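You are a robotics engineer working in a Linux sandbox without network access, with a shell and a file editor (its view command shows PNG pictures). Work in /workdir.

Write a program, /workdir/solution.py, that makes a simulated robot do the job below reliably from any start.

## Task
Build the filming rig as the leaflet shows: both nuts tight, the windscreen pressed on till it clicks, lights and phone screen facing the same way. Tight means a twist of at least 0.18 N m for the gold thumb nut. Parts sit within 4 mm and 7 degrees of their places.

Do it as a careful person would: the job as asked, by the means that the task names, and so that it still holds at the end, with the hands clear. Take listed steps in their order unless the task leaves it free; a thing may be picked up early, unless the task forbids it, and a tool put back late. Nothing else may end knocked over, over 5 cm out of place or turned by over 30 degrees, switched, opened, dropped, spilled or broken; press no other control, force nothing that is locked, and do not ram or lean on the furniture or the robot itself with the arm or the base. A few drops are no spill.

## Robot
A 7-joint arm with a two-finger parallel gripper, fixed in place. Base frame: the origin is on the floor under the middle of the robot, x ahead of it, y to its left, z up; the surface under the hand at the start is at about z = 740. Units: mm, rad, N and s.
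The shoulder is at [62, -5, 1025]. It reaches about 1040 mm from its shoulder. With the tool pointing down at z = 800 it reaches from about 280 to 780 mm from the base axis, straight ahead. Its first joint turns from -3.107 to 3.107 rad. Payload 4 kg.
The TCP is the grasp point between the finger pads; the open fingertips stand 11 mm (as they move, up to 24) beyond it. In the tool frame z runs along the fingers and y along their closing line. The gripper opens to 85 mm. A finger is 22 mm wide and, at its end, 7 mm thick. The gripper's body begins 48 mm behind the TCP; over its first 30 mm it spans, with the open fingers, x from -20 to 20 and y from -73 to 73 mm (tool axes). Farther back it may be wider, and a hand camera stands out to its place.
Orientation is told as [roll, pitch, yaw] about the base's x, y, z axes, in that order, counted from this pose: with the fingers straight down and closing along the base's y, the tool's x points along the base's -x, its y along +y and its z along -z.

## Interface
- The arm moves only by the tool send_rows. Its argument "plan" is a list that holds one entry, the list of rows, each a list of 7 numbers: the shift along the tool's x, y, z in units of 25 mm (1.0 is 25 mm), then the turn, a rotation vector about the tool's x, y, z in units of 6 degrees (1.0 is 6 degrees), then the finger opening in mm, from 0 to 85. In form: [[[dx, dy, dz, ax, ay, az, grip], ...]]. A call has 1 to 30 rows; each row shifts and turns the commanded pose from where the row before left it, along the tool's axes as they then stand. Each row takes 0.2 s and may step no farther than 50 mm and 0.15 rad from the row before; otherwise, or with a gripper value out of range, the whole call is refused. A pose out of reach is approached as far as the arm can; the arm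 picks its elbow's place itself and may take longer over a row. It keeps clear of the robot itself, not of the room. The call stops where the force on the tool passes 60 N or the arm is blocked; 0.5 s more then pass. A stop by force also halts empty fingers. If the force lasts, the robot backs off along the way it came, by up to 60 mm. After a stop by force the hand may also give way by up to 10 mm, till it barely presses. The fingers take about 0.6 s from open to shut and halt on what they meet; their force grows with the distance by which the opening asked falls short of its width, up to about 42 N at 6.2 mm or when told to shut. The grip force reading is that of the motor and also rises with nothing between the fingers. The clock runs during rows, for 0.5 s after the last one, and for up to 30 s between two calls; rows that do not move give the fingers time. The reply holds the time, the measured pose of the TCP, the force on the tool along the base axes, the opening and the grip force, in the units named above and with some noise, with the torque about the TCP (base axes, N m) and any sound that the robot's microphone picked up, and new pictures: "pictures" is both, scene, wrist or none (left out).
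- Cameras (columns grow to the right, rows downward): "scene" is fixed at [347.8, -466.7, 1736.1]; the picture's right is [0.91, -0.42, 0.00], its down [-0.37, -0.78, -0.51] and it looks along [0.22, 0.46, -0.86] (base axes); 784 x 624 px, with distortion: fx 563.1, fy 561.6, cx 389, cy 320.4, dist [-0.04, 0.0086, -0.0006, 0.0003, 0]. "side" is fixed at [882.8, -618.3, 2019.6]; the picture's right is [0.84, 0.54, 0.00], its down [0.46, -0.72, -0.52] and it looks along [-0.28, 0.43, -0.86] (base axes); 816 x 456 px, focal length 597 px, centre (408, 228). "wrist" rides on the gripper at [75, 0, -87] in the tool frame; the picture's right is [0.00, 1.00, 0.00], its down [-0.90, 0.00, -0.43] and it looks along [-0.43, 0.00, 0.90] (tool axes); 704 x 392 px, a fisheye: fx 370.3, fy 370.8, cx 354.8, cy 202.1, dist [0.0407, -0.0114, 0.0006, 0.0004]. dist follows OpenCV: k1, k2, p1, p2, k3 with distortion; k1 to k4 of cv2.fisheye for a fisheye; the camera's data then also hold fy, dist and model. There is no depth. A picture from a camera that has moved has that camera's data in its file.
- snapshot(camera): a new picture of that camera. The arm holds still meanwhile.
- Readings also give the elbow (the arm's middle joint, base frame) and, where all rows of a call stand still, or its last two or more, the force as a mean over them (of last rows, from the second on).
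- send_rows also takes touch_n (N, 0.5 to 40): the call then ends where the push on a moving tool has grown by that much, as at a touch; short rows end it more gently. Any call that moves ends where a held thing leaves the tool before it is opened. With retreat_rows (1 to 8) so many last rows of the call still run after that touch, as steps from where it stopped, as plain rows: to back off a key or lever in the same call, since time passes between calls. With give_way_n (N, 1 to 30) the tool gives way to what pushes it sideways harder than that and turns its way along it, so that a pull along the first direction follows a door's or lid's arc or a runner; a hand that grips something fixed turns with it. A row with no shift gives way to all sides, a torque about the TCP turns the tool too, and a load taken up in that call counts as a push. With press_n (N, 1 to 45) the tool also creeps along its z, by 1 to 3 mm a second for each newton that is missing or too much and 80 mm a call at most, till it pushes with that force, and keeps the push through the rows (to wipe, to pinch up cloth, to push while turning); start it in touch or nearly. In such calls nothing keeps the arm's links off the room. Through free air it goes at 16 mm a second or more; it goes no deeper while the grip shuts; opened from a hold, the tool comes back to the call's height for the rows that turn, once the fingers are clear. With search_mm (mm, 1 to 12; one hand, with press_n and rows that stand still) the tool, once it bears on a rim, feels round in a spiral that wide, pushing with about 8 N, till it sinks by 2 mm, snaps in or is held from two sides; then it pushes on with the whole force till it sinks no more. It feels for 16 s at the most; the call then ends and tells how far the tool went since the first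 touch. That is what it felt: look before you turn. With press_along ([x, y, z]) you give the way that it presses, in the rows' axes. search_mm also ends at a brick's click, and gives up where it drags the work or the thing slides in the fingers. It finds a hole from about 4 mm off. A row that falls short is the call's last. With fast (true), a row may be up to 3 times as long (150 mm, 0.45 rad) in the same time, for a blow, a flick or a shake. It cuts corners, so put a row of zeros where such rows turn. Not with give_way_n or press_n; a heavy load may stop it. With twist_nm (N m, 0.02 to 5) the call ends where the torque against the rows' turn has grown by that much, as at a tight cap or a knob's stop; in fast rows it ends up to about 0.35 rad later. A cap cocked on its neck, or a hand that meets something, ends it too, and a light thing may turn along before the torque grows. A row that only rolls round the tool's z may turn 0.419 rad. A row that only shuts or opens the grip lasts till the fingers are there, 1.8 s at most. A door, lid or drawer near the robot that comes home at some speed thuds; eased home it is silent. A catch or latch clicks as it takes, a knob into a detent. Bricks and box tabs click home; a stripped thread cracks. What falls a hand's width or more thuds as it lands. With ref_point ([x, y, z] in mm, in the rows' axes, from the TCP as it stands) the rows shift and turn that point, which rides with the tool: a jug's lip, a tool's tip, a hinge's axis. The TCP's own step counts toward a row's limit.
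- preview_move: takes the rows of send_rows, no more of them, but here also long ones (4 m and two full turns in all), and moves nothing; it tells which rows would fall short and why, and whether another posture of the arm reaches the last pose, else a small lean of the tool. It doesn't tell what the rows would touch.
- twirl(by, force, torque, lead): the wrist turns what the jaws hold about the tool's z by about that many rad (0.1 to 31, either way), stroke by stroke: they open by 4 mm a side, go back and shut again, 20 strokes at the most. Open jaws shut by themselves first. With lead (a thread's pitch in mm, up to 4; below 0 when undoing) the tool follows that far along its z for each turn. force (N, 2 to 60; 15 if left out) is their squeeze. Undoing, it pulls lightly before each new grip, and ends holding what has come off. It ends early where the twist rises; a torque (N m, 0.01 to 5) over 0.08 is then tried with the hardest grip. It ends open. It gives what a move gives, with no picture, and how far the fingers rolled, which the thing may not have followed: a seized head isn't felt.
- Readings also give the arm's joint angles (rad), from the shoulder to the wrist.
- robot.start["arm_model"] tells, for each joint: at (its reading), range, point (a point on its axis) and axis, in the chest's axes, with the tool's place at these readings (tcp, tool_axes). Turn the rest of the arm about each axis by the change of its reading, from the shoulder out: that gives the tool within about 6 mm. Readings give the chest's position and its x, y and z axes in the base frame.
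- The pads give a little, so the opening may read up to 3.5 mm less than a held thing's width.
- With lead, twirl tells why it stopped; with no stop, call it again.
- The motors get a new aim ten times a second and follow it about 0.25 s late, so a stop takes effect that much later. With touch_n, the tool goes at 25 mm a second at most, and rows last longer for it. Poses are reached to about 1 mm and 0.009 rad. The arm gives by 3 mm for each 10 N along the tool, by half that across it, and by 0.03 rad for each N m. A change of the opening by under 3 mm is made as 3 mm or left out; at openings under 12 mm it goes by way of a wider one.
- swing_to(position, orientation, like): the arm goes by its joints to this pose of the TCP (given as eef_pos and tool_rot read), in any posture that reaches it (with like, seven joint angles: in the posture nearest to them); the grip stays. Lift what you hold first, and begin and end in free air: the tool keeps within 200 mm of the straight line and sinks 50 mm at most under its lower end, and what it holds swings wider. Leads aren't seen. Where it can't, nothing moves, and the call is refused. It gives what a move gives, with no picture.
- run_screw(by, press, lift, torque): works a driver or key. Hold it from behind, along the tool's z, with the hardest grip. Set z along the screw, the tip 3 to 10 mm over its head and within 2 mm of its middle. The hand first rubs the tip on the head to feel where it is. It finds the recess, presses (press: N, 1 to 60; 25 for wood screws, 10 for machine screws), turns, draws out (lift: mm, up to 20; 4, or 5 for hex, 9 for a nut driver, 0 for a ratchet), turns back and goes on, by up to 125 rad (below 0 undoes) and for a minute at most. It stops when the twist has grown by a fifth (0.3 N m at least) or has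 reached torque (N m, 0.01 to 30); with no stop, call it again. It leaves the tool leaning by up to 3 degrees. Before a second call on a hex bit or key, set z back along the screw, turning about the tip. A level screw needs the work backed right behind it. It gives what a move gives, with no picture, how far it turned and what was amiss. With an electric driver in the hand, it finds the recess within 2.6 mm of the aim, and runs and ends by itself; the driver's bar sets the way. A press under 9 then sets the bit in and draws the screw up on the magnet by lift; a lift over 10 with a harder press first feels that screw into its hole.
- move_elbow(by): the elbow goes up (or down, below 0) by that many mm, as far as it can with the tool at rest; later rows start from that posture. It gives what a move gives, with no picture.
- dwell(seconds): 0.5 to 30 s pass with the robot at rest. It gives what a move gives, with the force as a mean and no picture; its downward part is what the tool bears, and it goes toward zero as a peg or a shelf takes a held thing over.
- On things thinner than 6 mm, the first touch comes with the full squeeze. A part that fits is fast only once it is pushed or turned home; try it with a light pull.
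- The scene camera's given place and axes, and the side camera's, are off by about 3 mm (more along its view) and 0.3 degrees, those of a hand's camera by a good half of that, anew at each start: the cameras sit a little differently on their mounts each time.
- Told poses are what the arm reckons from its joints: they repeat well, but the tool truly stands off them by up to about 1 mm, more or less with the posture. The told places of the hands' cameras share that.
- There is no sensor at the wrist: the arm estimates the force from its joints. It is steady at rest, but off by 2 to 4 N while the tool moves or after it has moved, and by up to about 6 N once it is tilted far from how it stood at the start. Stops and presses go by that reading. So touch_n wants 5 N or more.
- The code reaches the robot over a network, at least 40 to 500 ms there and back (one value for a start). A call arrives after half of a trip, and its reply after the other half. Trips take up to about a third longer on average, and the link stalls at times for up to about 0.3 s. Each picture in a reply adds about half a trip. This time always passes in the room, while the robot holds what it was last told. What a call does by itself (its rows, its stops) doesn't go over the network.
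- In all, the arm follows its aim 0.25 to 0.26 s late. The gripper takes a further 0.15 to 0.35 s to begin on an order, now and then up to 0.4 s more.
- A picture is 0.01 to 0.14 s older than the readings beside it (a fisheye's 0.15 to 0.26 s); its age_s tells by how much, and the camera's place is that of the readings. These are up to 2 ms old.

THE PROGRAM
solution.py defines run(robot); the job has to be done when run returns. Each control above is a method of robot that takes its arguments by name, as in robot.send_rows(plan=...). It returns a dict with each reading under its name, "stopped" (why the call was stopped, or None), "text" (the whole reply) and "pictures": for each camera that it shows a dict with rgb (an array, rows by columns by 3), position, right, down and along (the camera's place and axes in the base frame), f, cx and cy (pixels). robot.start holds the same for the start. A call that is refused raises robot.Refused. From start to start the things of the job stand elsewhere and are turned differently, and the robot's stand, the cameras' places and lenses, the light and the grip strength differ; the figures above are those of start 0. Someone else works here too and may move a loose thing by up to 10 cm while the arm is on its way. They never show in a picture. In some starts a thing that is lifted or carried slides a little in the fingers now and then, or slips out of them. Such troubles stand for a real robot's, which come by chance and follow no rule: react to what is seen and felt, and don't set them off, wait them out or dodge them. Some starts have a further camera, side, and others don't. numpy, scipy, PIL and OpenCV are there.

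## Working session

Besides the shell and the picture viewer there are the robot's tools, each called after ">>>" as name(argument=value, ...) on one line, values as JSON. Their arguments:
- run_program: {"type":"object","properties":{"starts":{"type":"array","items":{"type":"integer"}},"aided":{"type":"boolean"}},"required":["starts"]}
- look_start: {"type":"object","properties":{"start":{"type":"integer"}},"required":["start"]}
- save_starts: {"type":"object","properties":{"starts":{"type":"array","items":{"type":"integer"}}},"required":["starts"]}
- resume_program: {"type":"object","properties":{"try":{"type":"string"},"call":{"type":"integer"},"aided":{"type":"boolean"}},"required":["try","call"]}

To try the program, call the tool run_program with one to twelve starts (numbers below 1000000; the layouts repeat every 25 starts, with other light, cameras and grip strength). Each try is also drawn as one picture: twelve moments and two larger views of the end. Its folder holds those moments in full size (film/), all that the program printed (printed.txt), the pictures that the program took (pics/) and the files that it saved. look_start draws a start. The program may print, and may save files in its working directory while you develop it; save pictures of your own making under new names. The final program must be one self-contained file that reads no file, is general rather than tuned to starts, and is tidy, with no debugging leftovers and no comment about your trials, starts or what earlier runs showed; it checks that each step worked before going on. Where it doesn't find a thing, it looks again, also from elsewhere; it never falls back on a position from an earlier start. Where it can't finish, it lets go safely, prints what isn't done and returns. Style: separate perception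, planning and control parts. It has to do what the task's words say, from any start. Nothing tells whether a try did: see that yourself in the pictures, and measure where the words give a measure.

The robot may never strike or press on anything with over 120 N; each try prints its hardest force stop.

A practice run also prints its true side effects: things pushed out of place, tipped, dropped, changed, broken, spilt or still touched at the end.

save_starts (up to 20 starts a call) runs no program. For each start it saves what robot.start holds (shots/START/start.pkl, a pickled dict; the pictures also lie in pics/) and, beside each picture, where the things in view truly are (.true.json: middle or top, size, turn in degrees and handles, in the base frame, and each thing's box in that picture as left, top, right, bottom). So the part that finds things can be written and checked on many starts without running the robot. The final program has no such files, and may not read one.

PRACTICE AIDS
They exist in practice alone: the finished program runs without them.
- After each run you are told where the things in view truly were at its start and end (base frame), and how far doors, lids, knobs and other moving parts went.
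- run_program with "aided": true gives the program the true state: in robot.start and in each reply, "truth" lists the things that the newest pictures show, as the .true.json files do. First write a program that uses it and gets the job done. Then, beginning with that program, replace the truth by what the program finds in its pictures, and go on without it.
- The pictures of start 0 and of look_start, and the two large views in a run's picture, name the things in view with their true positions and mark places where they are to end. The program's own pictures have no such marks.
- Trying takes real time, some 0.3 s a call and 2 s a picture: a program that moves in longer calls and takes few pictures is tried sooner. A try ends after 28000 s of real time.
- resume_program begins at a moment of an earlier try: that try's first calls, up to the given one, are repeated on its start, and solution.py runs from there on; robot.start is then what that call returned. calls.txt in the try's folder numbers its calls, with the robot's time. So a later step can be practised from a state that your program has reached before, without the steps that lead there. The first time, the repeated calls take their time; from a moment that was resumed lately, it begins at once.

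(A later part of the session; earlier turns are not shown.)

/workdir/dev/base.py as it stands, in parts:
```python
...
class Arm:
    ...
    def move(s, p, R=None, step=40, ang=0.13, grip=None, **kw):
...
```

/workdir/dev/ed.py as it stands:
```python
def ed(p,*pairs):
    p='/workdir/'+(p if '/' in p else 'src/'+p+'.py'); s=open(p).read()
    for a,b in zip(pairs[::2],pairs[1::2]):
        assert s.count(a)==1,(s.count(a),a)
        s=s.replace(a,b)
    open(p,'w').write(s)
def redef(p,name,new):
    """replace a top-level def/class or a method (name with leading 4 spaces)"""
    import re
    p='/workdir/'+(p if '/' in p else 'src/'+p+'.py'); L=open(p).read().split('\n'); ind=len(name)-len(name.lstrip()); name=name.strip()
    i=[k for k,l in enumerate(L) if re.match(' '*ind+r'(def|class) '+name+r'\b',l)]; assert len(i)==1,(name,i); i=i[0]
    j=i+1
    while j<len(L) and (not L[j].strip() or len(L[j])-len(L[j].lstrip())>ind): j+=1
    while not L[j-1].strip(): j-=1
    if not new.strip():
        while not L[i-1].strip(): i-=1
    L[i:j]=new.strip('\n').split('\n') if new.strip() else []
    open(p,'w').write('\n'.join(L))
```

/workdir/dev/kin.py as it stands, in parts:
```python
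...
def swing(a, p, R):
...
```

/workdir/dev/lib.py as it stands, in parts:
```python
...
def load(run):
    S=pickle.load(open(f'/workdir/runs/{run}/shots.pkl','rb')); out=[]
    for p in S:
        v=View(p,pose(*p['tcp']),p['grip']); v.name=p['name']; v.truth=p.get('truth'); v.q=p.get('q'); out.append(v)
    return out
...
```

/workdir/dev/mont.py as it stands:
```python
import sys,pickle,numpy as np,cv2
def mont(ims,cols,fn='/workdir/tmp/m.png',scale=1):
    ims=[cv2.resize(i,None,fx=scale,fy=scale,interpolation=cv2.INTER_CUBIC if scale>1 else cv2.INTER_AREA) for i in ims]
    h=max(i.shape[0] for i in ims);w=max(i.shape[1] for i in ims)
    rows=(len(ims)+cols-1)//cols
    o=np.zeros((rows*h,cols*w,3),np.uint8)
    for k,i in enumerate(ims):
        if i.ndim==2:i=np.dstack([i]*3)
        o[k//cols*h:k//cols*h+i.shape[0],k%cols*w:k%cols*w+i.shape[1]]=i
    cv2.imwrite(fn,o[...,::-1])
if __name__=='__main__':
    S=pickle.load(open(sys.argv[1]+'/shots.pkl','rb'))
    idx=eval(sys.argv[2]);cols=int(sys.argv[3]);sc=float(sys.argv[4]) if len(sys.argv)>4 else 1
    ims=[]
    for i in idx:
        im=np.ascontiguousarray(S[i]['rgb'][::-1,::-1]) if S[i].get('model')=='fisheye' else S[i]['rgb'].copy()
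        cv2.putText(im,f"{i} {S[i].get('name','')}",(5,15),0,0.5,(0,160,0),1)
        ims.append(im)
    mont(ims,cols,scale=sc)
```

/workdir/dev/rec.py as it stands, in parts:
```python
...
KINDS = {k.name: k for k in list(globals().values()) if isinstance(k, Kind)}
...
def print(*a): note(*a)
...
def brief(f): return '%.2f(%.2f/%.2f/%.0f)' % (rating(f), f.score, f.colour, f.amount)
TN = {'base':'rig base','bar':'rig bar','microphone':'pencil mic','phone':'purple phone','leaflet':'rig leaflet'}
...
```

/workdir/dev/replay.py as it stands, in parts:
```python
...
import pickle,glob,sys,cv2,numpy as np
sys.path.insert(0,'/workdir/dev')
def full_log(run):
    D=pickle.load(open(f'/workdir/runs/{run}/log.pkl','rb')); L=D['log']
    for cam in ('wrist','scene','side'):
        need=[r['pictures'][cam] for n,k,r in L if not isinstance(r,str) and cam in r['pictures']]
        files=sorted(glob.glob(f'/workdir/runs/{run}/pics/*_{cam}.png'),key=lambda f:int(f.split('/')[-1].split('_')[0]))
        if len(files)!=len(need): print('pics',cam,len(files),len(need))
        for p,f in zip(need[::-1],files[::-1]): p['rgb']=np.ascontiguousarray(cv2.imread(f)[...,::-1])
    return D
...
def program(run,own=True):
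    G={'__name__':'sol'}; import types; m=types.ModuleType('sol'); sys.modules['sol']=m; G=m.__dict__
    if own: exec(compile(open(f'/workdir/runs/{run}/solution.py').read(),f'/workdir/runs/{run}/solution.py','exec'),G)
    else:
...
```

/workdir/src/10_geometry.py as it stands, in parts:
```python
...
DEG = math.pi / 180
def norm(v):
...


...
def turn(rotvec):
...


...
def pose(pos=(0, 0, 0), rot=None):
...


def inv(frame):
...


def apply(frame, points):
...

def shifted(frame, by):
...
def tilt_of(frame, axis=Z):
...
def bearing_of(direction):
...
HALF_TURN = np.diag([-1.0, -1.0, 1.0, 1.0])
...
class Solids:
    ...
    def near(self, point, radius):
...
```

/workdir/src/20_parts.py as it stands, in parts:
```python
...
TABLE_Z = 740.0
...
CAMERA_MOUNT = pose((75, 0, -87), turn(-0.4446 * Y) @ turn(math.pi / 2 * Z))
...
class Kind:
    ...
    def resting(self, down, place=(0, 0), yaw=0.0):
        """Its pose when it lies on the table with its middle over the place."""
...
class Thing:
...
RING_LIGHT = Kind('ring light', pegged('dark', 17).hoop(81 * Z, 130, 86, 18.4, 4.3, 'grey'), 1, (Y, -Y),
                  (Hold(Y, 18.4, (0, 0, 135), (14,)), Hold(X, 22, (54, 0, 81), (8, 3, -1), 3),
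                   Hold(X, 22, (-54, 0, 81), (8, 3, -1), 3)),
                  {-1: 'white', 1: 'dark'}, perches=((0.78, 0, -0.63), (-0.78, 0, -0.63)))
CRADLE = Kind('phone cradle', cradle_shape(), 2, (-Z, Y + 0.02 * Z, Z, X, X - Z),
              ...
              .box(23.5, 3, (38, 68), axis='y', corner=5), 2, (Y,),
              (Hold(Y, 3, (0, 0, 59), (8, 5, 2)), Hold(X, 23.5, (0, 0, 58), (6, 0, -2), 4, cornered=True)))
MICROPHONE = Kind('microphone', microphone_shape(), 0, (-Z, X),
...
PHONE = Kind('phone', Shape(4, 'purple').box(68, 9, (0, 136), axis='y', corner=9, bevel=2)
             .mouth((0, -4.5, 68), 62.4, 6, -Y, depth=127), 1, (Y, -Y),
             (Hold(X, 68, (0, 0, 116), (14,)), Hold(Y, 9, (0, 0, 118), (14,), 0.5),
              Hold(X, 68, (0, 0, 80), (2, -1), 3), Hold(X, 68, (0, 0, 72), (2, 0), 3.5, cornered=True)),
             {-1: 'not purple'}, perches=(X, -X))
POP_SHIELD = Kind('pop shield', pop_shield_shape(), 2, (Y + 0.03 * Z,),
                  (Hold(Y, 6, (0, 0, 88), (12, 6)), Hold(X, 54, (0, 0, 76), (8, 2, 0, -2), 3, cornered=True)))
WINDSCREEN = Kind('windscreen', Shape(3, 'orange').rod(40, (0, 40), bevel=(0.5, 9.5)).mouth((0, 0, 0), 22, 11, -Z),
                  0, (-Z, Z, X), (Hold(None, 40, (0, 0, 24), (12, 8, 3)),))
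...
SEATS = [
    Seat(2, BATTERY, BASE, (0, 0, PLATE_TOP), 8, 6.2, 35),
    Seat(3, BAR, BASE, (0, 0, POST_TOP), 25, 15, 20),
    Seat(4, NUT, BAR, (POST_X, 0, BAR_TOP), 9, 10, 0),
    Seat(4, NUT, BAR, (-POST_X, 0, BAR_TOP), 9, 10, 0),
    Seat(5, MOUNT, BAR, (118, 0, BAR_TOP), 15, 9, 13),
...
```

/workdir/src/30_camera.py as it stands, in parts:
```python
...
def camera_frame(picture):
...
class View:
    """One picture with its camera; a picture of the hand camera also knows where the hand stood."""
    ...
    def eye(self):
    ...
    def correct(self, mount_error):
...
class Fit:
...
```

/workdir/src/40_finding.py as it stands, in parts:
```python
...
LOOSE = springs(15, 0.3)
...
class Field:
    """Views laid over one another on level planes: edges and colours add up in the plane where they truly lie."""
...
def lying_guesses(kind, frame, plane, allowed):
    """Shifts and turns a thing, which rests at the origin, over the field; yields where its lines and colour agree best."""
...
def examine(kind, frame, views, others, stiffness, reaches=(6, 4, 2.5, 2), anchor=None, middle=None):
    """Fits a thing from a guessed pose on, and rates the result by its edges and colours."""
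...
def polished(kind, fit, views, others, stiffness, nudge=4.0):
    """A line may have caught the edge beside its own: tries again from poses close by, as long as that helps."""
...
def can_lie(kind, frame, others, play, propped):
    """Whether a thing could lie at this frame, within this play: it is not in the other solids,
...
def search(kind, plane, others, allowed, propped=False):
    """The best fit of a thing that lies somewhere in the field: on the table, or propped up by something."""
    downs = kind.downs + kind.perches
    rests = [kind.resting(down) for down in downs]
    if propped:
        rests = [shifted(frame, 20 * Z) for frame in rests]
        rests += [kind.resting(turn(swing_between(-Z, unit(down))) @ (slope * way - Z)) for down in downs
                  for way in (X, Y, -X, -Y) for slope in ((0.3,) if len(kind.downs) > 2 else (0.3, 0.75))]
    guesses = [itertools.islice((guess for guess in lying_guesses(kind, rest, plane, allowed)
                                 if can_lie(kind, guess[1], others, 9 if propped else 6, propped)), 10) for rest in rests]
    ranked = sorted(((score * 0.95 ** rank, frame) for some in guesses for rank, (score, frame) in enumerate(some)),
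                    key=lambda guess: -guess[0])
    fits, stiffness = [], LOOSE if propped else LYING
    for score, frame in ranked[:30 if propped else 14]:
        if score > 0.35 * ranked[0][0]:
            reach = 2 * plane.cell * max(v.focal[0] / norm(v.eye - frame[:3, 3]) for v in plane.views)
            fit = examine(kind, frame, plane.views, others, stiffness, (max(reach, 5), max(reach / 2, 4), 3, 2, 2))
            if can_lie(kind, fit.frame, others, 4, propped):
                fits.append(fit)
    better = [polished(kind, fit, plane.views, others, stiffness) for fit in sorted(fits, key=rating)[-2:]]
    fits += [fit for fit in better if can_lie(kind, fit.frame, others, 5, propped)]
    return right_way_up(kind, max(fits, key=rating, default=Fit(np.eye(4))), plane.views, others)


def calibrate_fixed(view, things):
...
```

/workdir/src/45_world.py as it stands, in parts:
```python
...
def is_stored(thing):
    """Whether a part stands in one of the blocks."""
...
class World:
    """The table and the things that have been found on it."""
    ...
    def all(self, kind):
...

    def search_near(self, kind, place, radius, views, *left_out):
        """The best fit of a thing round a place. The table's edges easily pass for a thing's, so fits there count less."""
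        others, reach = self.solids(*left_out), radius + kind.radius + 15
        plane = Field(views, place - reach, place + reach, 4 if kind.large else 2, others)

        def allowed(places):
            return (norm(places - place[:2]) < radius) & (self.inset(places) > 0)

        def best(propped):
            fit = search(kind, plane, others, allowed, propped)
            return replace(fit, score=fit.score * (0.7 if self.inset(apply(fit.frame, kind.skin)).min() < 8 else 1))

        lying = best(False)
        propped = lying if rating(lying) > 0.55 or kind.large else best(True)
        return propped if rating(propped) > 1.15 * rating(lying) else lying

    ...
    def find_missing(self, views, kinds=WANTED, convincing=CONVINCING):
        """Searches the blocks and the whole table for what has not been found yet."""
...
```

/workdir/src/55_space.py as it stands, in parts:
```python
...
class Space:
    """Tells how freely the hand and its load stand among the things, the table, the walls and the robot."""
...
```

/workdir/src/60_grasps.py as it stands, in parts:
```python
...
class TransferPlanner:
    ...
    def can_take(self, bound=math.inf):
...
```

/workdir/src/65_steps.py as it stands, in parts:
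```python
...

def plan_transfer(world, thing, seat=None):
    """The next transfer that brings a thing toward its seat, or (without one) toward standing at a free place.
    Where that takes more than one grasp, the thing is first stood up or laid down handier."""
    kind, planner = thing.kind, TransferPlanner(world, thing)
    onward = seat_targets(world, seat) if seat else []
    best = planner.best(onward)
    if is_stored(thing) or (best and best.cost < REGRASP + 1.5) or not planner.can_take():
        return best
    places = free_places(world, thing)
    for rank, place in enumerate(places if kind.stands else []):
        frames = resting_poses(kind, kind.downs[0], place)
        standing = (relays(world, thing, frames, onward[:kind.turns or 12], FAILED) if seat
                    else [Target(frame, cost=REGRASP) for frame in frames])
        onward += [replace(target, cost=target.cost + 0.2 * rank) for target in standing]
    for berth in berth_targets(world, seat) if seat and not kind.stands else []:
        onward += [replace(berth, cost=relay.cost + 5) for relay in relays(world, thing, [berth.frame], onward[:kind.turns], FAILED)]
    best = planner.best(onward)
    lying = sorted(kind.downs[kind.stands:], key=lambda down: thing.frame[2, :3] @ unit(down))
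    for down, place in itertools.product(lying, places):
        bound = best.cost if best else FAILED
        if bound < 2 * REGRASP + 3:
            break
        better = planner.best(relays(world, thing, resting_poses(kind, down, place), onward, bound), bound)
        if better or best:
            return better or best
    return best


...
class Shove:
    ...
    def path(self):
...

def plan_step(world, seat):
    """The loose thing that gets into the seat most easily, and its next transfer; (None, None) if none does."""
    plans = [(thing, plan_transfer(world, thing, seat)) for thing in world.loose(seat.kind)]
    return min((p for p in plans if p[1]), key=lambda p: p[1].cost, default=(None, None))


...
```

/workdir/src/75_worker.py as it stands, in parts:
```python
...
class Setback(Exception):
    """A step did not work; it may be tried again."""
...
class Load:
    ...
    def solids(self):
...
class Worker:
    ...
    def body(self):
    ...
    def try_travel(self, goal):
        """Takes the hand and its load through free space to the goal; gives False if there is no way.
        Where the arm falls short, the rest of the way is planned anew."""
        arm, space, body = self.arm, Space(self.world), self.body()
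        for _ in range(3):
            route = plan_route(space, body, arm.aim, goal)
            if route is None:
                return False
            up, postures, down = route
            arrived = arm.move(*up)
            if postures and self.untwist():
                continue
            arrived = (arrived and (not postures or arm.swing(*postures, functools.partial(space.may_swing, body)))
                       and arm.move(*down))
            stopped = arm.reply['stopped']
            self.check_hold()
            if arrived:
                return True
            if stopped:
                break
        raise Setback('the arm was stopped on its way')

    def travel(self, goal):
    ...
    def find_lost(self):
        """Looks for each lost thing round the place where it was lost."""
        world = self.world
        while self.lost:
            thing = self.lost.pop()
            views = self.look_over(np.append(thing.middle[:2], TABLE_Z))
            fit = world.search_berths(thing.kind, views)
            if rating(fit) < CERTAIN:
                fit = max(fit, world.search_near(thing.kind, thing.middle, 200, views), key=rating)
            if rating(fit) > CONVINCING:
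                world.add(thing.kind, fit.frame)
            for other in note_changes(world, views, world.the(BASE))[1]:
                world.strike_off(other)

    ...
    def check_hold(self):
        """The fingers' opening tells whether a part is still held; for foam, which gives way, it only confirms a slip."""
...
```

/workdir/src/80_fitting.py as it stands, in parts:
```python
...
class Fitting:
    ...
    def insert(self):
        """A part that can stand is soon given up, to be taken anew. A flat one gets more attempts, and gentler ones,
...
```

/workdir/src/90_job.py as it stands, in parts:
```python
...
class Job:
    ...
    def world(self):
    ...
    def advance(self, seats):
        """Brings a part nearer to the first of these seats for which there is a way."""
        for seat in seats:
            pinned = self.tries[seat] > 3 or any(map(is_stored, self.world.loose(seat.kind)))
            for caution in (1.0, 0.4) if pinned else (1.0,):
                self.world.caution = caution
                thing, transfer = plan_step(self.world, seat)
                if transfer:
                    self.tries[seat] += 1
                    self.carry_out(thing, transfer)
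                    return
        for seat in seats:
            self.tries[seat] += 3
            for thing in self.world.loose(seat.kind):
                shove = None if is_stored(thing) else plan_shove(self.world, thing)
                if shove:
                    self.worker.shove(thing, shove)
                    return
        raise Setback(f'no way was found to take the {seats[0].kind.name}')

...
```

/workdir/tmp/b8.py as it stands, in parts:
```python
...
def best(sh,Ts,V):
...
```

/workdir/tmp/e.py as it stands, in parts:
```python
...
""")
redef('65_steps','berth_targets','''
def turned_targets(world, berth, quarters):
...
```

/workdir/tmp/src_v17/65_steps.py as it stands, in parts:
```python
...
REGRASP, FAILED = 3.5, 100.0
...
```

```bash
cd /workdir; export OMP_NUM_THREADS=1 OPENBLAS_NUM_THREADS=1; cat > /tmp/e1.py <<'P'
import sys; sys.path.insert(0,'/workdir/dev')
from ed import *
ed('20_parts',
 "perches=((0.78, 0, -0.63), (-0.78, 0, -0.63)))", "perches=((0.78, 0, -0.63), (-0.78, 0, -0.63), -Z))",
 "{-1: 'not purple'}, perches=(X, -X))", "{-1: 'not purple'}, perches=(X, -X, -Z))",
 "(8, 2, 0, -2), 3, cornered=True)))\nWINDSCREEN", "(8, 2, 0, -2), 3, cornered=True)),\n                  perches=(-Z,))\nWINDSCREEN",
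 "(6, 0, -2), 4, cornered=True)))", "(6, 0, -2), 4, cornered=True)),\n              perches=(-Z,))")
ed('75_worker',
'''        """Takes the hand and its load through free space to the goal; gives False if there is no way.
        Where the arm falls short, the rest of the way is planned anew."""''',
'''        """Takes the hand and its load through free space to the goal; gives False if there is no way.
        Where the arm falls short, it swings on from there if that is clear, else the rest of the way is planned anew."""''',
'''            arrived = (arrived and (not postures or arm.swing(*postures, functools.partial(space.may_swing, body)))
                       and arm.move(*down))
            stopped = arm.reply['stopped']
            self.check_hold()
            if arrived:
                return True
            if stopped:
                break
        raise Setback('the arm was stopped on its way')
''','''            if postures and not arm.reply['stopped'] and (arrived or is_clear(arm.joints, postures[1])):
                arrived = arm.swing(postures[0] if arrived else arm.joints, postures[1], is_clear) and arm.move(*down)
            stopped = arm.reply['stopped']
            self.check_hold()
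            if stopped:
                raise Setback('the arm was stopped on its way')
            if arrived:
                return True
        return False
''',
'''        arm, space, body = self.arm, Space(self.world), self.body()
        for _ in range(3):
            route''','''        arm, space, body = self.arm, Space(self.world), self.body()
        is_clear = functools.partial(space.may_swing, body)
        for _ in range(3):
            route''')
ed('65_steps',
"def plan_transfer(world, thing, seat=None):", "def plan_transfer(world, thing, seat=None, detour=False):",
'''    Where that takes more than one grasp, the thing is first stood up or laid down handier."""''',
'''    Where that takes more than one grasp, the thing is first stood up or laid down handier;
    a part in its block goes by such a detour only if asked to."""''',
"    if is_stored(thing) or (best and best.cost < REGRASP + 1.5) or not planner.can_take():",
"    if (is_stored(thing) and (best or not detour)) or (best and best.cost < REGRASP + 1.5) or not planner.can_take():",
"    for down, place in itertools.product(lying, places):", "    for down, place in itertools.product([] if is_stored(thing) else lying, places):",
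"def plan_step(world, seat):", "def plan_step(world, seat, detour):",
"plan_transfer(world, thing, seat)) for thing in world.loose", "plan_transfer(world, thing, seat, detour)) for thing in world.loose")
ed('90_job', "plan_step(self.world, seat)", "plan_step(self.world, seat, detour=self.tries[seat] > 2)")
P
python3 /tmp/e1.py; grep -n "plan_step" dev/*.py | cut -c1-160
cat > dev/near.py <<'P'
# near.py RUN lo hi kind : search for a lost part in the views of these calls
import sys,time; sys.path.insert(0,'/workdir/dev')
from replay import *
run,lo,hi,name=sys.argv[1],int(sys.argv[2]),int(sys.argv[3]),sys.argv[4]
G=program(run,own=False); globals().update({k:v for k,v in G.items() if k not in('run','print')})
D=full_log(run); L=D['log']
n,s=max((v for v in D['states'].values() if v[0]<lo),key=lambda v:v[0])
w=World(s['table'],[Thing(KINDS[k],f,None if i is None else SEATS[i]) for k,f,i in s['things'] if k!=name])
views=[]
for k,o,r in L[lo:hi+1]:
    if not isinstance(r,str) and 'wrist' in r['pictures']:
        p=r['pictures']['wrist']; v=View(p,camera_frame(p)@inv(CAMERA_MOUNT),r['grip_width']); v.correct(s['mount']); views.append(v); tr=r.get('truth')
t=[x for x in tr if TN.get(name,name) in x['name']][0]; c=np.array(t['centre'],float); kind=KINDS[name]
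t0=time.time(); f=w.search_near(kind,c+(20,-30,0),200,views[:2])
print(run,name,len(views),'truth',c,t['tilt'],'->',brief(f),c-apply(f.frame,kind.middle),round(tilt_of(f.frame)/DEG),'%.0fs'%(time.time()-t0))
if len(views)>4:
    t0=time.time(); w.find_missing(views[2:],(kind,))
    print('  table',[(c-x.middle,round(tilt_of(x.frame)/DEG)) for x in w.all(kind)],'%.0fs'%(time.time()-t0))
P
(python3 dev/near.py 043_start262 322 345 "ring light"; python3 dev/near.py 043_start264 247 258 "ring light") & (python3 dev/near.py 043_start263 395 417 phone;  python3 dev/near.py 043_start283 530 553 "pop shield"); wait
```

```text
043_start262 ring light 9 truth [ 558. -114.  821.] 0 -> 0.37(0.86/0.44/309) [-0.1   0.17  1.32] 0 20s
  table [(array([-0.87,  0.22,  0.98]), 0)] 10s
043_start263 phone 9 truth [443. 191. 822.] 0 -> 0.22(0.24/0.95/284) [ 38.73 -22.6   60.49] 93 10s
  table [] 23s
043_start283 pop shield 9 truth [558. -17. 799.] 4 -> 0.56(0.67/0.87/149) [12.59 -0.53 -1.77] 24 3s
  table [(array([0.67, 0.23, 1.18]), 4)] 9s
043_start264 ring light 5 truth [255.  49. 821.] 0 -> 0.13(0.18/0.72/262) [13.84 14.63 26.31] 51 12s
  table [] 50s
```

```bash
cd /workdir; export OMP_NUM_THREADS=1 OPENBLAS_NUM_THREADS=1; cat > /tmp/n2.py <<'P'
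import sys
src=open('/workdir/dev/near.py').read().split('t0=time.time(); f=')[0]; exec(src)
from mont import mont
print(t)
for yaw in (0,180):
    fr=pose(rot=turn((t['turned'] if 'turned' in t else t['turn'])*DEG*Z+yaw*DEG*Z)); fr[:3,3]=c-fr[:3,:3]@kind.middle
    f=examine(kind,fr,views[:2],w.solids(),LOOSE); print('true start',yaw,brief(f),c-apply(f.frame,kind.middle),can_lie(kind,f.frame,w.solids(),4,False),can_lie(kind,f.frame,w.solids(),4,True))
others=w.solids(); reach=200+kind.radius+15; plane=Field(views[:2],c-reach,c+reach,2,others)
for up in (0,14,20):
  for sc,g in itertools.islice(lying_guesses(kind,shifted(kind.resting(-Z),up*Z),plane,lambda p:norm(p-c[:2])<200),4): print(up,round(float(sc),3),c-apply(g,kind.middle),round(bearing_of(g[:3,0])/DEG))
for d in kind.downs+kind.perches:
    print(d,[round(float(sc),3) for sc,g in itertools.islice(lying_guesses(kind,kind.resting(d),plane,lambda p:norm(p-c[:2])<200),3)])
cv2.imwrite('/tmp/v_%s.png'%run[-3:],np.hstack([v.rgb[::-1,::-1,::-1] for v in views[:2]]))
P
python3 /tmp/n2.py 043_start264 247 258 "ring light" > /tmp/a.txt & python3 /tmp/n2.py 043_start263 395 417 phone; wait; cat /tmp/a.txt; python3 -c "
import cv2,numpy as np
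cv2.imwrite('/workdir/tmp/v.png',np.vstack([cv2.imread('/tmp/v_263.png'),cv2.imread('/tmp/v_264.png')]))"
```

```text
{'name': 'purple phone', 'centre': [443.0, 191.0, 822.0], 'size': [68.0, 9.0, 136.0], 'yaw': 74.0, 'tilt': 0, 'foot_top_z': [754.0, 890.0]}
{'name': 'stand ring light', 'centre': [255.0, 49.0, 821.0], 'size': [130.0, 20.0, 161.0], 'yaw': 12.0, 'tilt': 0, 'foot_top_z': [740.0, 901.0]}Traceback (most recent call last):
  File "/tmp/n2.py", line 6, in <module>
    fr=pose(rot=turn((t['turned'] if 'turned' in t else t['turn'])*DEG*Z+yaw*DEG*Z)); fr[:3,3]=c-fr[:3,:3]@kind.middle
                                                        ~^^^^^^^^
KeyError: 'turn'
Traceback (most recent call last):
  File "/tmp/n2.py", line 6, in <module>
    fr=pose(rot=turn((t['turned'] if 'turned' in t else t['turn'])*DEG*Z+yaw*DEG*Z)); fr[:3,3]=c-fr[:3,:3]@kind.middle
                                                        ~^^^^^^^^
KeyError: 'turn'
[ WARN:0@0.005] global loadsave.cpp:275 findDecoder imread_('/tmp/v_263.png'): can't open/read file: check file path/integrity
[ WARN:0@0.006] global loadsave.cpp:275 findDecoder imread_('/tmp/v_264.png'): can't open/read file: check file path/integrity
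Traceback (most recent call last):
  File "<string>", line 3, in <module>
    cv2.imwrite('/workdir/tmp/v.png',np.vstack([cv2.imread('/tmp/v_263.png'),cv2.imread('/tmp/v_264.png')]))
    ~~~~~~~~~~~^^^^^^^^^^^^^^^^^^^^^^^^^^^^^^^^^^^^^^^^^^^^^^^^^^^^^^^^^^^^^^^^^^^^^^^^^^^^^^^^^^^^^^^^^^^^^
cv2.error: OpenCV(4.12.0) :-1: error: (-5:Bad argument) in function 'imwrite'
> Overload resolution failed:
>  - img data type = object is not supported
>  - Expected Ptr<cv::UMat> for argument 'img'
```

View /workdir/tmp/v.png

```text
The path /workdir/tmp/v.png does not exist. Please provide a valid path.
```

```bash
cd /workdir; export OMP_NUM_THREADS=1 OPENBLAS_NUM_THREADS=1; sed -i "s/(t\['turned'\] if 'turned' in t else t\['turn'\])/t['yaw']/" /tmp/n2.py
python3 /tmp/n2.py 043_start264 247 258 "ring light" > /tmp/a.txt & python3 /tmp/n2.py 043_start263 395 417 phone; wait; cat /tmp/a.txt; python3 -c "
import cv2,numpy as np
cv2.imwrite('/workdir/tmp/v.png',np.vstack([cv2.imread('/tmp/v_263.png'),cv2.imread('/tmp/v_264.png')]))"
```

```text
{'name': 'purple phone', 'centre': [443.0, 191.0, 822.0], 'size': [68.0, 9.0, 136.0], 'yaw': 74.0, 'tilt': 0, 'foot_top_z': [754.0, 890.0]}
true start 0 0.71(0.90/0.82/137) [ 0.5   0.8  -1.19] True True
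true start 180 0.38(0.81/0.49/132) [ 0.45  0.57 -1.42] True True
0 0.131 [  3.14 -28.86  14.  ] -105
0 0.089 [ -0.86 -36.86  14.  ] -105
0 0.083 [  5.14 -14.86  14.  ] -105
0 0.082 [ 9.14 -6.86 14.  ] -105
14 0.105 [-0.86  3.14 -0.  ] 78
14 0.085 [ -2.86 -22.86  -0.  ] -99
14 0.06 [-0.86  3.14 -0.  ] -105
14 0.06 [-2.86 -6.86 -0.  ] 73
20 0.077 [-2.86  5.14 -6.  ] 78
20 0.059 [ -4.86 -20.86  -6.  ] -89
20 0.048 [-10.86 -26.86  -6.  ] -94
20 0.044 [-10.86   5.14  -6.  ] 94
[0. 1. 0.] [0.124, 0.115, 0.111]
[-0. -1. -0.] [0.018, 0.017, 0.017]
[1. 0. 0.] [0.029, 0.028, 0.026]
[-1. -0. -0.] [0.03, 0.027, 0.026]
[-0. -0. -1.] [0.131, 0.089, 0.083]
{'name': 'stand ring light', 'centre': [255.0, 49.0, 821.0], 'size': [130.0, 20.0, 161.0], 'yaw': 12.0, 'tilt': 0, 'foot_top_z': [740.0, 901.0]}
true start 0 0.72(0.82/0.90/265) [ 1.6  -1.31  2.68] True False
true start 180 0.27(0.82/0.34/265) [ 1.6  -1.31  2.68] True False
0 0.111 [ 24.37 -31.63   0.9 ] -147
0 0.108 [-15.63  16.37   0.9 ] -167
0 0.106 [-29.63  14.37   0.9 ] 16
0 0.105 [-11.63  16.37   0.9 ] 16
14 0.092 [ 14.37 -37.63 -13.1 ] -147
14 0.087 [-17.63  10.37 -13.1 ] 7
14 0.087 [-35.63  16.37 -13.1 ] 13
14 0.087 [-55.63  24.37 -13.1 ] 13
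20 0.091 [  4.37 -43.63 -19.1 ] -144
20 0.091 [-39.63  12.37 -19.1 ] 19
20 0.09 [-59.63   8.37 -19.1 ] 13
20 0.082 [-67.63  24.37 -19.1 ] 13
[0. 1. 0.] [0.095, 0.089, 0.088]
[-0. -1. -0.] [0.117, 0.109, 0.099]
(0.78, 0, -0.63) [0.142, 0.136, 0.134]
(-0.78, 0, -0.63) [0.15, 0.145, 0.142]
[-0. -0. -1.] [0.111, 0.108, 0.106]
```

View /workdir/tmp/v.png

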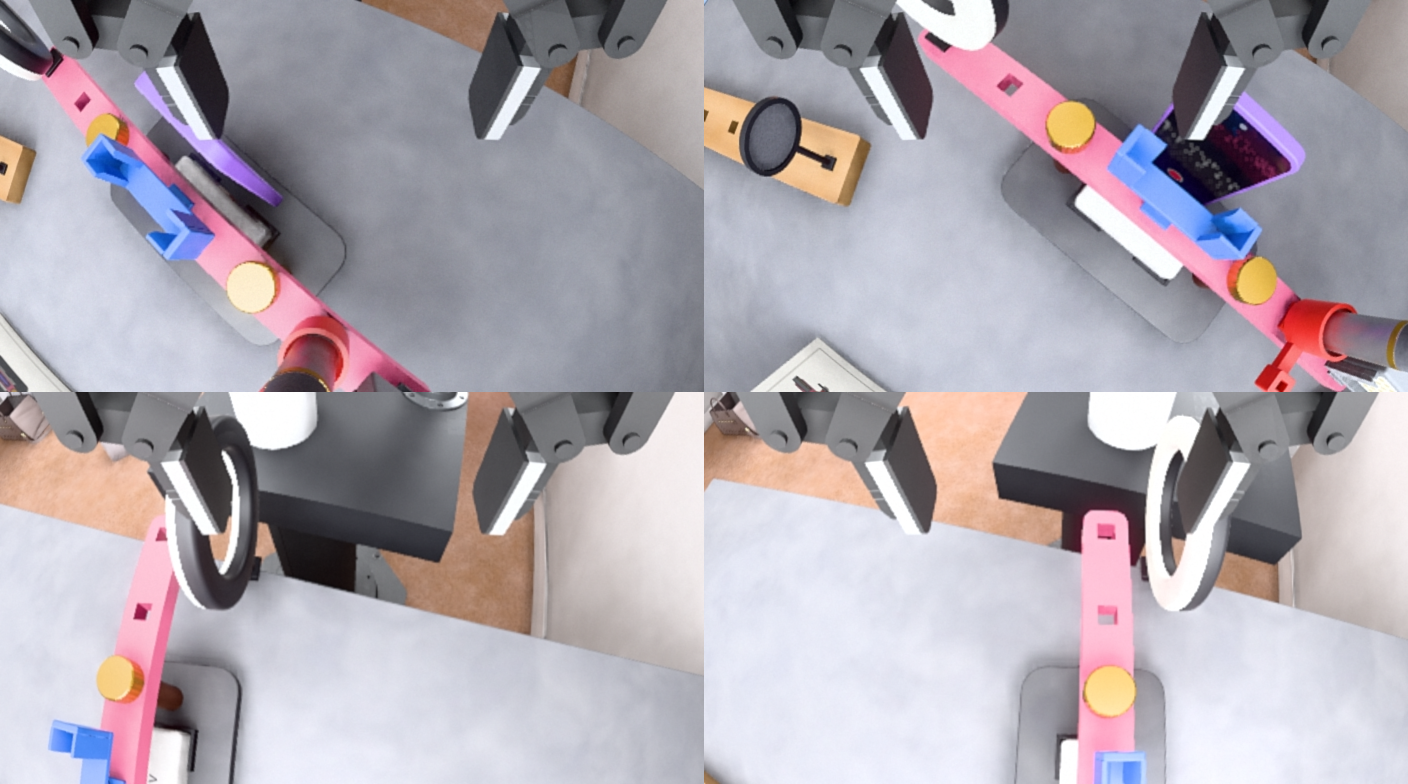

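```bash
cd /workdir; export OMP_NUM_THREADS=1 OPENBLAS_NUM_THREADS=1; cat > /tmp/e2.py <<'P'
import sys; sys.path.insert(0,'/workdir/dev')
from ed import *
ed('40_finding',
"""    fits += [fit for fit in better if can_lie(kind, fit.frame, others, 5, propped)]
""","""    fits += [fit for fit in better if can_lie(kind, fit.frame, others, 5, propped)]
    if fits and kind in (RING_LIGHT, PHONE):
        fits.append(examine(kind, max(fits, key=rating).frame @ HALF_TURN, plane.views, others, stiffness, (3, 2)))
""")
ed('45_world',
'''    def search_near(self''','''    def search_below(self, thing, views):
        """The best fit of a part that has fallen straight down without toppling."""
        kind, others, frame = thing.kind, self.solids(), thing.frame
        while apply(frame, kind.skin)[:, 2].min() > TABLE_Z + 1 and can_lie(kind, frame, others, 2, False):
            frame = shifted(frame, -2 * Z)
        fit = polished(kind, examine(kind, frame, views, others, LOOSE), views, others, LOOSE)
        return fit if can_lie(kind, fit.frame, others, 4, False) else Fit(frame)

    def search_near(self''')
ed('75_worker',
"""                fit = max(fit, world.search_near(thing.kind, thing.middle, 200, views), key=rating)
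""","""                fit = max(fit, world.search_near(thing.kind, thing.middle, 200, views), world.search_below(thing, views),
                          key=rating)
""")
P
python3 /tmp/e2.py; cat > /tmp/n3.py <<'P'
import sys
src=open('/workdir/dev/near.py').read().split('t0=time.time(); f=')[0]; exec(src)
# where the hand was when it let go
k=[i for i in range(lo-8,lo) if not isinstance(L[i][2],str)]
for d in ((0,0,0),(5,-4,3),(-8,8,-6)):
  for yaw in (0,180):
    fr=pose(rot=turn((t['yaw']+yaw+d[2])*DEG*Z)); fr[:3,3]=c-fr[:3,:3]@kind.middle+(d[0],d[1],120)
    t0=time.time(); f=w.search_below(Thing(kind,fr),views[:2]); print(run,name,d,yaw,brief(f),c-apply(f.frame,kind.middle),round(tilt_of(f.frame)/DEG),'%.1fs'%(time.time()-t0))
f=w.search_near(kind,c+(20,-30,0),200,views[:2]); print('near',brief(f))
P
(python3 /tmp/n3.py 043_start262 322 345 "ring light"; python3 /tmp/n3.py 043_start264 247 258 "ring light") > /tmp/a.txt & (python3 /tmp/n3.py 043_start263 395 417 phone;  python3 /tmp/n3.py 043_start283 530 553 "pop shield"); wait; cat /tmp/a.txt; grep -n "def rating" -A4 src/30_camera.py
```

```text
043_start263 phone (0, 0, 0) 0 0.71(0.90/0.82/137) [ 0.5   0.8  -1.19] 0 0.2s
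043_start263 phone (0, 0, 0) 180 0.38(0.81/0.49/133) [ 0.45  0.57 -1.41] 0 0.1s
043_start263 phone (5, -4, 3) 0 0.00(0.00/0.00/0) [-5.  4.  2.] 0 0.5s
043_start263 phone (5, -4, 3) 180 0.00(0.00/0.00/0) [-5.  4.  2.] 0 0.4s
043_start263 phone (-8, 8, -6) 0 0.58(0.74/0.83/124) [ 3.5  -1.7   2.04] 1 0.4s
043_start263 phone (-8, 8, -6) 180 0.38(0.81/0.49/133) [ 0.45  0.57 -1.42] 0 0.4s
near 0.22(0.24/0.95/284)
043_start283 pop shield (0, 0, 0) 0 0.69(0.78/0.92/165) [0.61 0.52 0.89] 5 0.3s
043_start283 pop shield (0, 0, 0) 180 0.70(0.78/0.93/165) [0.61 0.52 0.89] 5 0.2s
043_start283 pop shield (5, -4, 3) 0 0.69(0.78/0.92/165) [0.62 0.52 0.89] 5 0.5s
043_start283 pop shield (5, -4, 3) 180 0.70(0.78/0.93/165) [0.62 0.52 0.89] 5 0.5s
043_start283 pop shield (-8, 8, -6) 0 0.04(0.22/0.20/161) [   7.23   -3.92 -104.53] 1 0.1s
043_start283 pop shield (-8, 8, -6) 180 0.04(0.21/0.19/161) [   7.22   -3.93 -104.52] 1 0.1s
near 0.56(0.67/0.87/149)
043_start262 ring light (0, 0, 0) 0 0.67(0.86/0.79/309) [-0.09  0.07  1.39] 0 0.3s
043_start262 ring light (0, 0, 0) 180 0.37(0.86/0.44/309) [-0.09  0.06  1.39] 1 0.2s
043_start262 ring light (5, -4, 3) 0 0.64(0.84/0.77/310) [-0.17 -2.22  1.2 ] 9 0.4s
043_start262 ring light (5, -4, 3) 180 0.36(0.84/0.44/311) [-0.2  -2.8   1.09] 11 0.4s
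043_start262 ring light (-8, 8, -6) 0 0.14(0.22/0.64/311) [11.38 -1.25  2.32] 4 0.4s
043_start262 ring light (-8, 8, -6) 180 0.15(0.24/0.62/320) [11.01 -6.55  0.29] 4 0.4s
near 0.66(0.86/0.78/309)
043_start264 ring light (0, 0, 0) 0 0.72(0.82/0.90/265) [ 1.6  -1.31  2.68] 1 0.3s
043_start264 ring light (0, 0, 0) 180 0.27(0.82/0.34/265) [ 1.62 -1.31  2.68] 1 0.2s
043_start264 ring light (5, -4, 3) 0 0.71(0.81/0.90/265) [ 1.62 -1.31  2.68] 1 0.5s
043_start264 ring light (5, -4, 3) 180 0.17(0.39/0.45/271) [-0.63  4.31  2.79] 3 0.4s
043_start264 ring light (-8, 8, -6) 0 0.71(0.82/0.90/265) [ 1.59 -1.32  2.69] 0 0.5s
043_start264 ring light (-8, 8, -6) 180 0.27(0.82/0.34/265) [ 1.62 -1.31  2.68] 1 0.5s
near 0.13(0.18/0.72/262)
247:def rating(fit):
248-    return fit.score * fit.colour * fit.amount / (fit.amount + 6)
249-
250-
251-def fit_pose(shape, frame, views, stiffness, reaches=(6, 4, 2.5, 2), others=None, anchor=None, middle=None):
```

```bash
cd /workdir; export OMP_NUM_THREADS=1 OPENBLAS_NUM_THREADS=1; cat > /tmp/e3.py <<'P'
import sys; sys.path.insert(0,'/workdir/dev')
from ed import *
redef('45_world','    search_below','''
    def search_below(self, thing, views):
        """The best fit of a part that has fallen straight down, onto the table or something low, without toppling."""
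        kind, others = thing.kind, self.solids()
        fall = apply(thing.frame, kind.skin)[:, 2].min() - TABLE_Z
        fits = [examine(kind, shifted(thing.frame, (level - fall) * Z), views, others, LOOSE) for level in (0, 8, 15, 23)]
        fits = [polished(kind, fit, views, others, LOOSE) for fit in fits]
        return max((fit for fit in fits if can_lie(kind, fit.frame, others, 4, True) or can_lie(kind, fit.frame, others, 4, False)),
                   key=rating, default=Fit(np.eye(4)))
''')
ed('45_world',"""        return max((fit for fit in fits if can_lie(kind, fit.frame, others, 4, True) or can_lie(kind, fit.frame, others, 4, False)),
                   key=rating, default=Fit(np.eye(4)))""","""        return max((fit for fit in fits if can_lie(kind, fit.frame, others, 4, False)), key=rating, default=Fit(np.eye(4)))""")
P
python3 /tmp/e3.py; sed -i 's/for yaw in (0,180):/for yaw in (0,):/; $d' /tmp/n3.py
(python3 /tmp/n3.py 043_start262 322 345 "ring light"; python3 /tmp/n3.py 043_start264 247 258 "ring light") > /tmp/a.txt & (python3 /tmp/n3.py 043_start263 395 417 phone;  python3 /tmp/n3.py 043_start283 530 553 "pop shield"); wait; cat /tmp/a.txt; tail -75 runs/043_start283/notes.txt | grep -vE "host|NEAR pop" | cut -c1-140 | head -40
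```

```text
043_start263 phone (0, 0, 0) 0 0.71(0.90/0.82/137) [ 0.5   0.8  -1.19] 0 1.0s
043_start263 phone (5, -4, 3) 0 0.71(0.90/0.82/137) [ 0.5   0.79 -1.19] 0 1.6s
043_start263 phone (-8, 8, -6) 0 0.54(0.74/0.76/142) [ 0.66  0.75 -6.58] 0 0.9s
043_start283 pop shield (0, 0, 0) 0 0.69(0.78/0.92/165) [0.62 0.52 0.88] 5 1.2s
043_start283 pop shield (5, -4, 3) 0 0.69(0.78/0.92/165) [0.62 0.52 0.88] 5 1.4s
043_start283 pop shield (-8, 8, -6) 0 0.65(0.74/0.92/167) [0.63 0.35 0.91] 4 1.3s
043_start262 ring light (0, 0, 0) 0 0.67(0.87/0.79/309) [-0.09  0.08  1.39] 0 1.1s
043_start262 ring light (5, -4, 3) 0 0.67(0.86/0.79/309) [-0.09  0.07  1.39] 0 1.2s
043_start262 ring light (-8, 8, -6) 0 0.67(0.87/0.79/309) [-0.09  0.08  1.39] 0 1.7s
043_start264 ring light (0, 0, 0) 0 0.72(0.82/0.90/265) [ 1.6  -1.32  2.68] 1 1.3s
043_start264 ring light (5, -4, 3) 0 0.71(0.81/0.90/263) [ 1.53 -1.33  2.69] 0 1.4s
043_start264 ring light (-8, 8, -6) 0 0.72(0.82/0.90/265) [ 1.6  -1.32  2.68] 1 1.6s
[1048] === seat 8 microphone t 3197.5 cpu 1533.04
[1048] Setback: no way was found to take the microphone.
[1048] REVIEW
[1057] REFUSED swing_to it found no way there; nothing moved
[1066]   refit rig 0.34(0.53/0.63/2972) [0.01 0.14 0.39] [0.12 0.14 0.01]  T[ 16.3  -1.2 -46. ] t0
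[1066]   NEAR rig 0.21(0.35/0.59/2334) [32.45 -3.46  0.28] tilt 0  T[-16.1   2.4 -45.9] t0
[1066]   NEAR microphone 0.18(0.31/0.62/191) [ 0.08 -0.11  0.02] tilt 0  T[-135.8 -195.5  104. ] t16
[1066]   NEAR microphone 0.21(0.36/0.63/93) [18.44  4.96 -2.17] tilt 160  T[-12.7  49.3 105.8] t16
[1066]   NEAR microphone 0.17(0.32/0.55/207) [-4.51 28.66 -6.58] tilt 39  T[  66.1 -369.4  110.2] t16
[1066]   NEAR microphone 0.16(0.29/0.69/24) [15.71  8.05  0.01] tilt 180  T[-406.5  252.1  103.8] t16
[1074]   refit rig 0.36(0.53/0.68/2972) [-0.   -0.    0.03] [0.01 0.01 0.  ]  T[ 16.3  -1.2 -46. ] t0
[1074]   NEAR rig 0.20(0.35/0.59/2257) [32.49 -3.75 -0.09] tilt 0  T[-16.2   2.6 -45.9] t0
[1074]   NEAR microphone 0.16(0.28/0.58/182) [21.43  8.92 -0.12] tilt 180  T[  8.1  51.6 103.9] t16
[1074]   NEAR microphone 0.19(0.32/0.61/203) [-2.45  2.75  1.44] tilt 168  T[  63.9 -342.8  102.3] t16
[1074]   NEAR microphone 0.13(0.23/0.62/59) [-21.73  11.23  -0.01] tilt 0  T[-388.7  259.   103.8] t16
[1074]   NEAR microphone 0.13(0.22/0.64/180) [-0.05 -0.01 -0.  ] tilt 180  T[  55.7 -489.4  103.8] t16
[1079] REFUSED swing_to it found no way there; nothing moved
[1082]   refit rig 0.37(0.55/0.68/1883) [-0.03 -0.4  -0.41] [-0.11 -0.14  0.01]  T[ 16.4  -0.8 -45.6] t0
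[1082]   NEAR rig 0.04(0.15/0.27/1388) [111.15 -23.49  -0.34] tilt 0  T[-94.8  22.3 -45.7] t0
[1082]   seated fill light 0.26(0.45/0.59/143) [-0.26 -0.56  0.2 ] [-0.78  0.15 -0.96]  T[-0.4  0.7 -0.6] t0
[1082]   seated phone cradle 0.35(0.54/0.67/347) [0.15 0.18 1.45] [-0.05  0.42  0.27]  T[ 0.2  0.1 -0.2] t0
[1082]   seated ring light 0.52(0.76/0.79/39) [-0.88 -0.31  0.07] [-0.19  0.73  0.11]  T[ 0.5  0.6 -0. ] t0
[1082]   seated microphone mount 0.11(0.18/0.64/275) [-0.53  0.45  1.66] [ 0.88 -0.23  0.07]  T[6.4 2.6 9.5] t14
[1082]   NEAR microphone mount 0.17(0.26/0.72/76) [ 70.8   41.31 -67.01] tilt 0  T[-64.4 -38.7  76.5] t14
[1082]   seated phone 0.62(0.76/0.84/216) [-0.02 -0.1   0.73] [ 0.16 -0.09 -0.76]  T[0.3 0.1 0.3] t0
[1082]   seated light filter 0.12(0.33/0.44/25) [-0.39 -0.59  0.46] [-0.87  0.76  0.21]  T[ 0.2  0.4 -0.1] t0
[1082]   NEAR light filter 0.01(0.14/0.07/149) [  27.54 -103.41 -134.57] tilt 90  T[-27.3 103.8 134.5] t0
[1083] Not done: these parts are not fitted: microphone (step 6), pop shield (step 7), windscreen (step 7).
```

```bash
cd /workdir; sed -n 303,420p runs/043_start283/notes.txt | grep -vE "host|NEAR pop|REFUSED" | cut -c1-150 | head -64; python3 - <<'P'
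import pickle,numpy as np
L=pickle.load(open('runs/043_start283/log.pkl','rb'))['log']; last=None
for i,(n,k,r) in enumerate(L):
    if not isinstance(r,str) and r.get('truth'):
        m=[(t['name'][-5:],t['centre'],t['tilt']) for t in r['truth'] if 'mount' in t['name']]
        if m and m!=last and i>480: print(i,m); last=m
P
```

```text
[529] DROPPED pop shield
[529] Setback: the pop shield slipped out of the fingers.
[535] REVIEW
[553]   refit rig 0.46(0.64/0.71/3133) [-0.06  0.36 -0.02] [ 0.05  0.12 -0.01]  T[ 16.5  -1.2 -45.8] t0
[561]   refit rig 0.45(0.64/0.70/3133) [ 0.   -0.    0.01] [ 0.    0.01 -0.  ]  T[ 16.5  -1.2 -45.8] t0
[561]   NEAR rig 0.21(0.33/0.62/2330) [32.46 -3.63 -0.01] tilt 0  T[-16.    2.5 -45.8] t0
[561] === seat 11 pop shield t 1622.3 cpu 313.45
[561] take windscreen cost 0.01 w 40 tilt 7 up-tilt 8
[565]   refit windscreen 0.73(0.93/0.87/58) [ 0.04 -0.64 -0.38] [-0.01  0.02  0.  ]  T[1.1 1.1 0.4] t0
[567]   refit windscreen 0.67(0.82/0.86/119) [ 0.67 -0.09  0.55] [-0.02  0.02  0.01]  T[ 0.4  1.2 -0.2] t0
[569]   width 28.8
[570]   learn [-0.57  0.1   0.01] [-0.08 -0.11  0.02]  T[0.5 1.  0.2] t0
[575] SOUND thud, thud
[576] DROPPED windscreen
[576] Setback: the windscreen slipped out of the fingers.
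[583]   NEAR windscreen 0.69(0.90/0.82/85) [  43.12   75.35 -248.76] tilt 90  T[ 0.6  0.4 -0.8] t90
[583] REVIEW
[600]   refit rig 0.44(0.64/0.69/3158) [-0.02  0.03 -0.31] [ 0.02 -0.01  0.  ]  T[ 16.5  -1.2 -45.5] t0
[600]   NEAR rig 0.23(0.34/0.68/2345) [32.51 -3.61 -0.3 ] tilt 0  T[-16.    2.4 -45.5] t0
[608]   refit rig 0.43(0.64/0.68/3157) [ 0. -0.  0.] [ 0. -0. -0.]  T[ 16.5  -1.2 -45.5] t0
[608]   NEAR rig 0.23(0.34/0.69/2344) [32.5  -3.64  0.01] tilt 0  T[-16.    2.4 -45.6] t0
[608] FORCED windscreen takeable True True
[608] SHOVE windscreen behind [-54.19 -14.11   0.  ] 0
[612]   refit windscreen 0.60(0.74/0.87/79) [ 0.11 -0.4  -0.05] [-0.01  0.01  1.09]  T[ 0.5  0.8 -0.8] t90
[614]   refit windscreen 0.60(0.74/0.87/79) [-0.03  0.   -0.03] [-0.01  0.01 -0.01]  T[ 0.5  0.8 -0.7] t90
[623]   NEAR windscreen 0.57(0.70/0.88/76) [-44.91   8.34   0.2 ] tilt 90  T[-2.5 -2.5  1.1] t102
[623] === seat 11 pop shield t 1819.5 cpu 433.36
[623] take windscreen cost 0.42 w 40 tilt 33 up-tilt 60
[627]   refit windscreen 0.39(0.54/0.81/63) [-0.29 -0.44  0.42] [ 0.   -0.    4.45]  T[-2.3 -2.1  0.6] t102
[627]   NEAR windscreen 0.39(0.52/0.81/63) [-0.55 -0.57  0.1 ] tilt 90  T[-2.  -1.9  1. ] t102
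[629]   refit windscreen 0.35(0.52/0.71/124) [1.76 0.92 2.06] [ 0.01 -0.   -6.4 ]  T[-4.  -3.  -1.4] t102
[629]   NEAR windscreen 0.29(0.41/0.73/125) [ 4.12  3.23 -0.58] tilt 90  T[-6.4 -5.3  1.2] t102
[631]   width 28.4
[632]   learn [-0.53 -0.   -0.01] [-0.   -0.01  0.04]  T[-4.1 -4.8 -2.9] t101
[637]   load SLIP [-1.17 -0.15  9.22] [0.07 7.03 0.03]  T[-0.7 -1.6 -0.6] t169
[645]   refit rig 0.41(0.64/0.64/1619) [ 0.09 -0.31  0.33] [-0.04 -0.11  0.02]  T[ 16.4  -0.9 -45.9] t0
[645]   NEAR rig 0.09(0.16/0.59/1712) [1.33 6.02 0.13] tilt 0  T[ 15.2  -7.2 -45.7] t0
[648]   load  [ 0.09 -0.06  0.01] [0.01 0.03 0.02]  T[-0.3 -1.7 -0.3] t175
[648]   seated microphone 0.43(0.72/0.63/108) [-0.4  -0.19 -0.02] [-0.28  0.08 -0.  ]  T[ 0.1  0.8 -0.6] t0
[652]   SHOWN [-0.28 -0.15  8.27] [ 0.06 11.7   0.1 ]  T[-2.3 -0.1 -0.2] t127
[655]   load SLIP [ 0.6  -0.09 -0.76] [ 0.04 -2.98  0.01]  T[ 0.5 -1.  -2.6] t179
[659]   SHOWN [-0.06 -0.18  0.05] [ 0.08 -0.17  0.05]  T[-2.3 -0.1 -0.6] t127
[662]   load SLIP [ 2.15  0.04 -1.65] [-0.01 -0.04  0.  ]  T[-0.2 -0.1 -4.1] t179
[666]   SHOWN [-0.05 -0.16  0.17] [ 0.06 -0.06  0.07]  T[-2.4  0.1 -0.4] t127
[669]   load  [ 0.4  -0.05  0.02] [0.01 0.04 0.01]  T[ 0.7 -0.7 -1.5] t179
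[678]     push 18 felt 9.6 over floor -0.8
[678]   enter True ((0, 0),) [True, False] short 0.23 [0.32 0.19]
[680]     push 24 felt 6.1 over floor -3.3
[680]   home False -6.27
[683]   seated windscreen 0.18(0.27/0.73/56) [ 0.06 -0.64 -0.96] [-0.46  0.56  0.  ]  T[ 1.2 -0.  23.6] t180
[697]     push 42 felt 11.6 over floor -13.7
[698]   PRESSED windscreen 42.0 short -22.7 []
[707]     push 52 felt 32.0 over floor -2.4
[708]   PRESSED windscreen 52.0 short -11.4 []
[709]   seated windscreen 0.00(0.03/0.01/45) [-0.18  0.08  0.96] [0.09 0.15 0.  ]  T[ 144.2  -67.  -176.4] t90
[709] Setback: the windscreen is not where it should be.
[716]   NEAR windscreen 0.52(0.87/0.63/117) [ 144.4   -67.36 -175.8 ] tilt 90  T[-0.2  0.3 -0.6] t90
[716] REVIEW
[734]   refit rig 0.33(0.52/0.64/3151) [ 0.27  0.47 -0.33] [ 0.03  0.23 -0.01]  T[ 16.2  -1.4 -45.5] t0
[734]   NEAR rig 0.21(0.34/0.62/2331) [32.67 -3.2  -0.34] tilt 0  T[-16.2   2.3 -45.5] t0
[742]   refit rig 0.34(0.51/0.67/3138) [ 0.03 -0.01  0.05] [ 0.01  0.02 -0.  ]  T[ 16.1  -1.3 -45.6] t0
[742]   NEAR rig 0.22(0.34/0.64/2333) [32.38 -3.64 -0.1 ] tilt 0  T[-16.2   2.3 -45.4] t0
[742] === seat 11 pop shield t 2105.8 cpu 596.37
[742] take windscreen cost 0.0 w 40 tilt 0 up-tilt 90
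481 [('mount', [553.0, 22.0, 837.0], 0)]
678 [('mount', [553.0, 22.0, 838.0], 0)]
679 [('mount', [553.0, 22.0, 837.0], 0)]
690 [('mount', [554.0, 22.0, 838.0], 4)]
691 [('mount', [555.0, 22.0, 838.0], 5)]
692 [('mount', [555.0, 22.0, 838.0], 7)]
693 [('mount', [558.0, 21.0, 839.0], 13)]
694 [('mount', [560.0, 21.0, 839.0], 15)]
695 [('mount', [563.0, 21.0, 840.0], 18)]
696 [('mount', [565.0, 21.0, 840.0], 20)]
697 [('mount', [563.0, 21.0, 842.0], 20)]
698 [('mount', [558.0, 22.0, 845.0], 10)]
699 [('mount', [557.0, 22.0, 845.0], 9)]
702 [('mount', [559.0, 22.0, 844.0], 13)]
703 [('mount', [560.0, 22.0, 844.0], 15)]
704 [('mount', [560.0, 22.0, 844.0], 17)]
705 [('mount', [561.0, 22.0, 843.0], 18)]
706 [('mount', [561.0, 22.0, 843.0], 19)]
707 [('mount', [559.0, 23.0, 846.0], 13)]
708 [('mount', [558.0, 23.0, 846.0], 11)]
790 [('mount', [560.0, 23.0, 846.0], 17)]
791 [('mount', [559.0, 24.0, 847.0], 14)]
800 [('mount', [560.0, 24.0, 847.0], 17)]
801 [('mount', [560.0, 24.0, 847.0], 15)]
807 [('mount', [560.0, 24.0, 846.0], 17)]
808 [('mount', [560.0, 24.0, 846.0], 15)]
809 [('mount', [559.0, 24.0, 846.0], 14)]
810 [('mount', [559.0, 24.0, 847.0], 14)]
```

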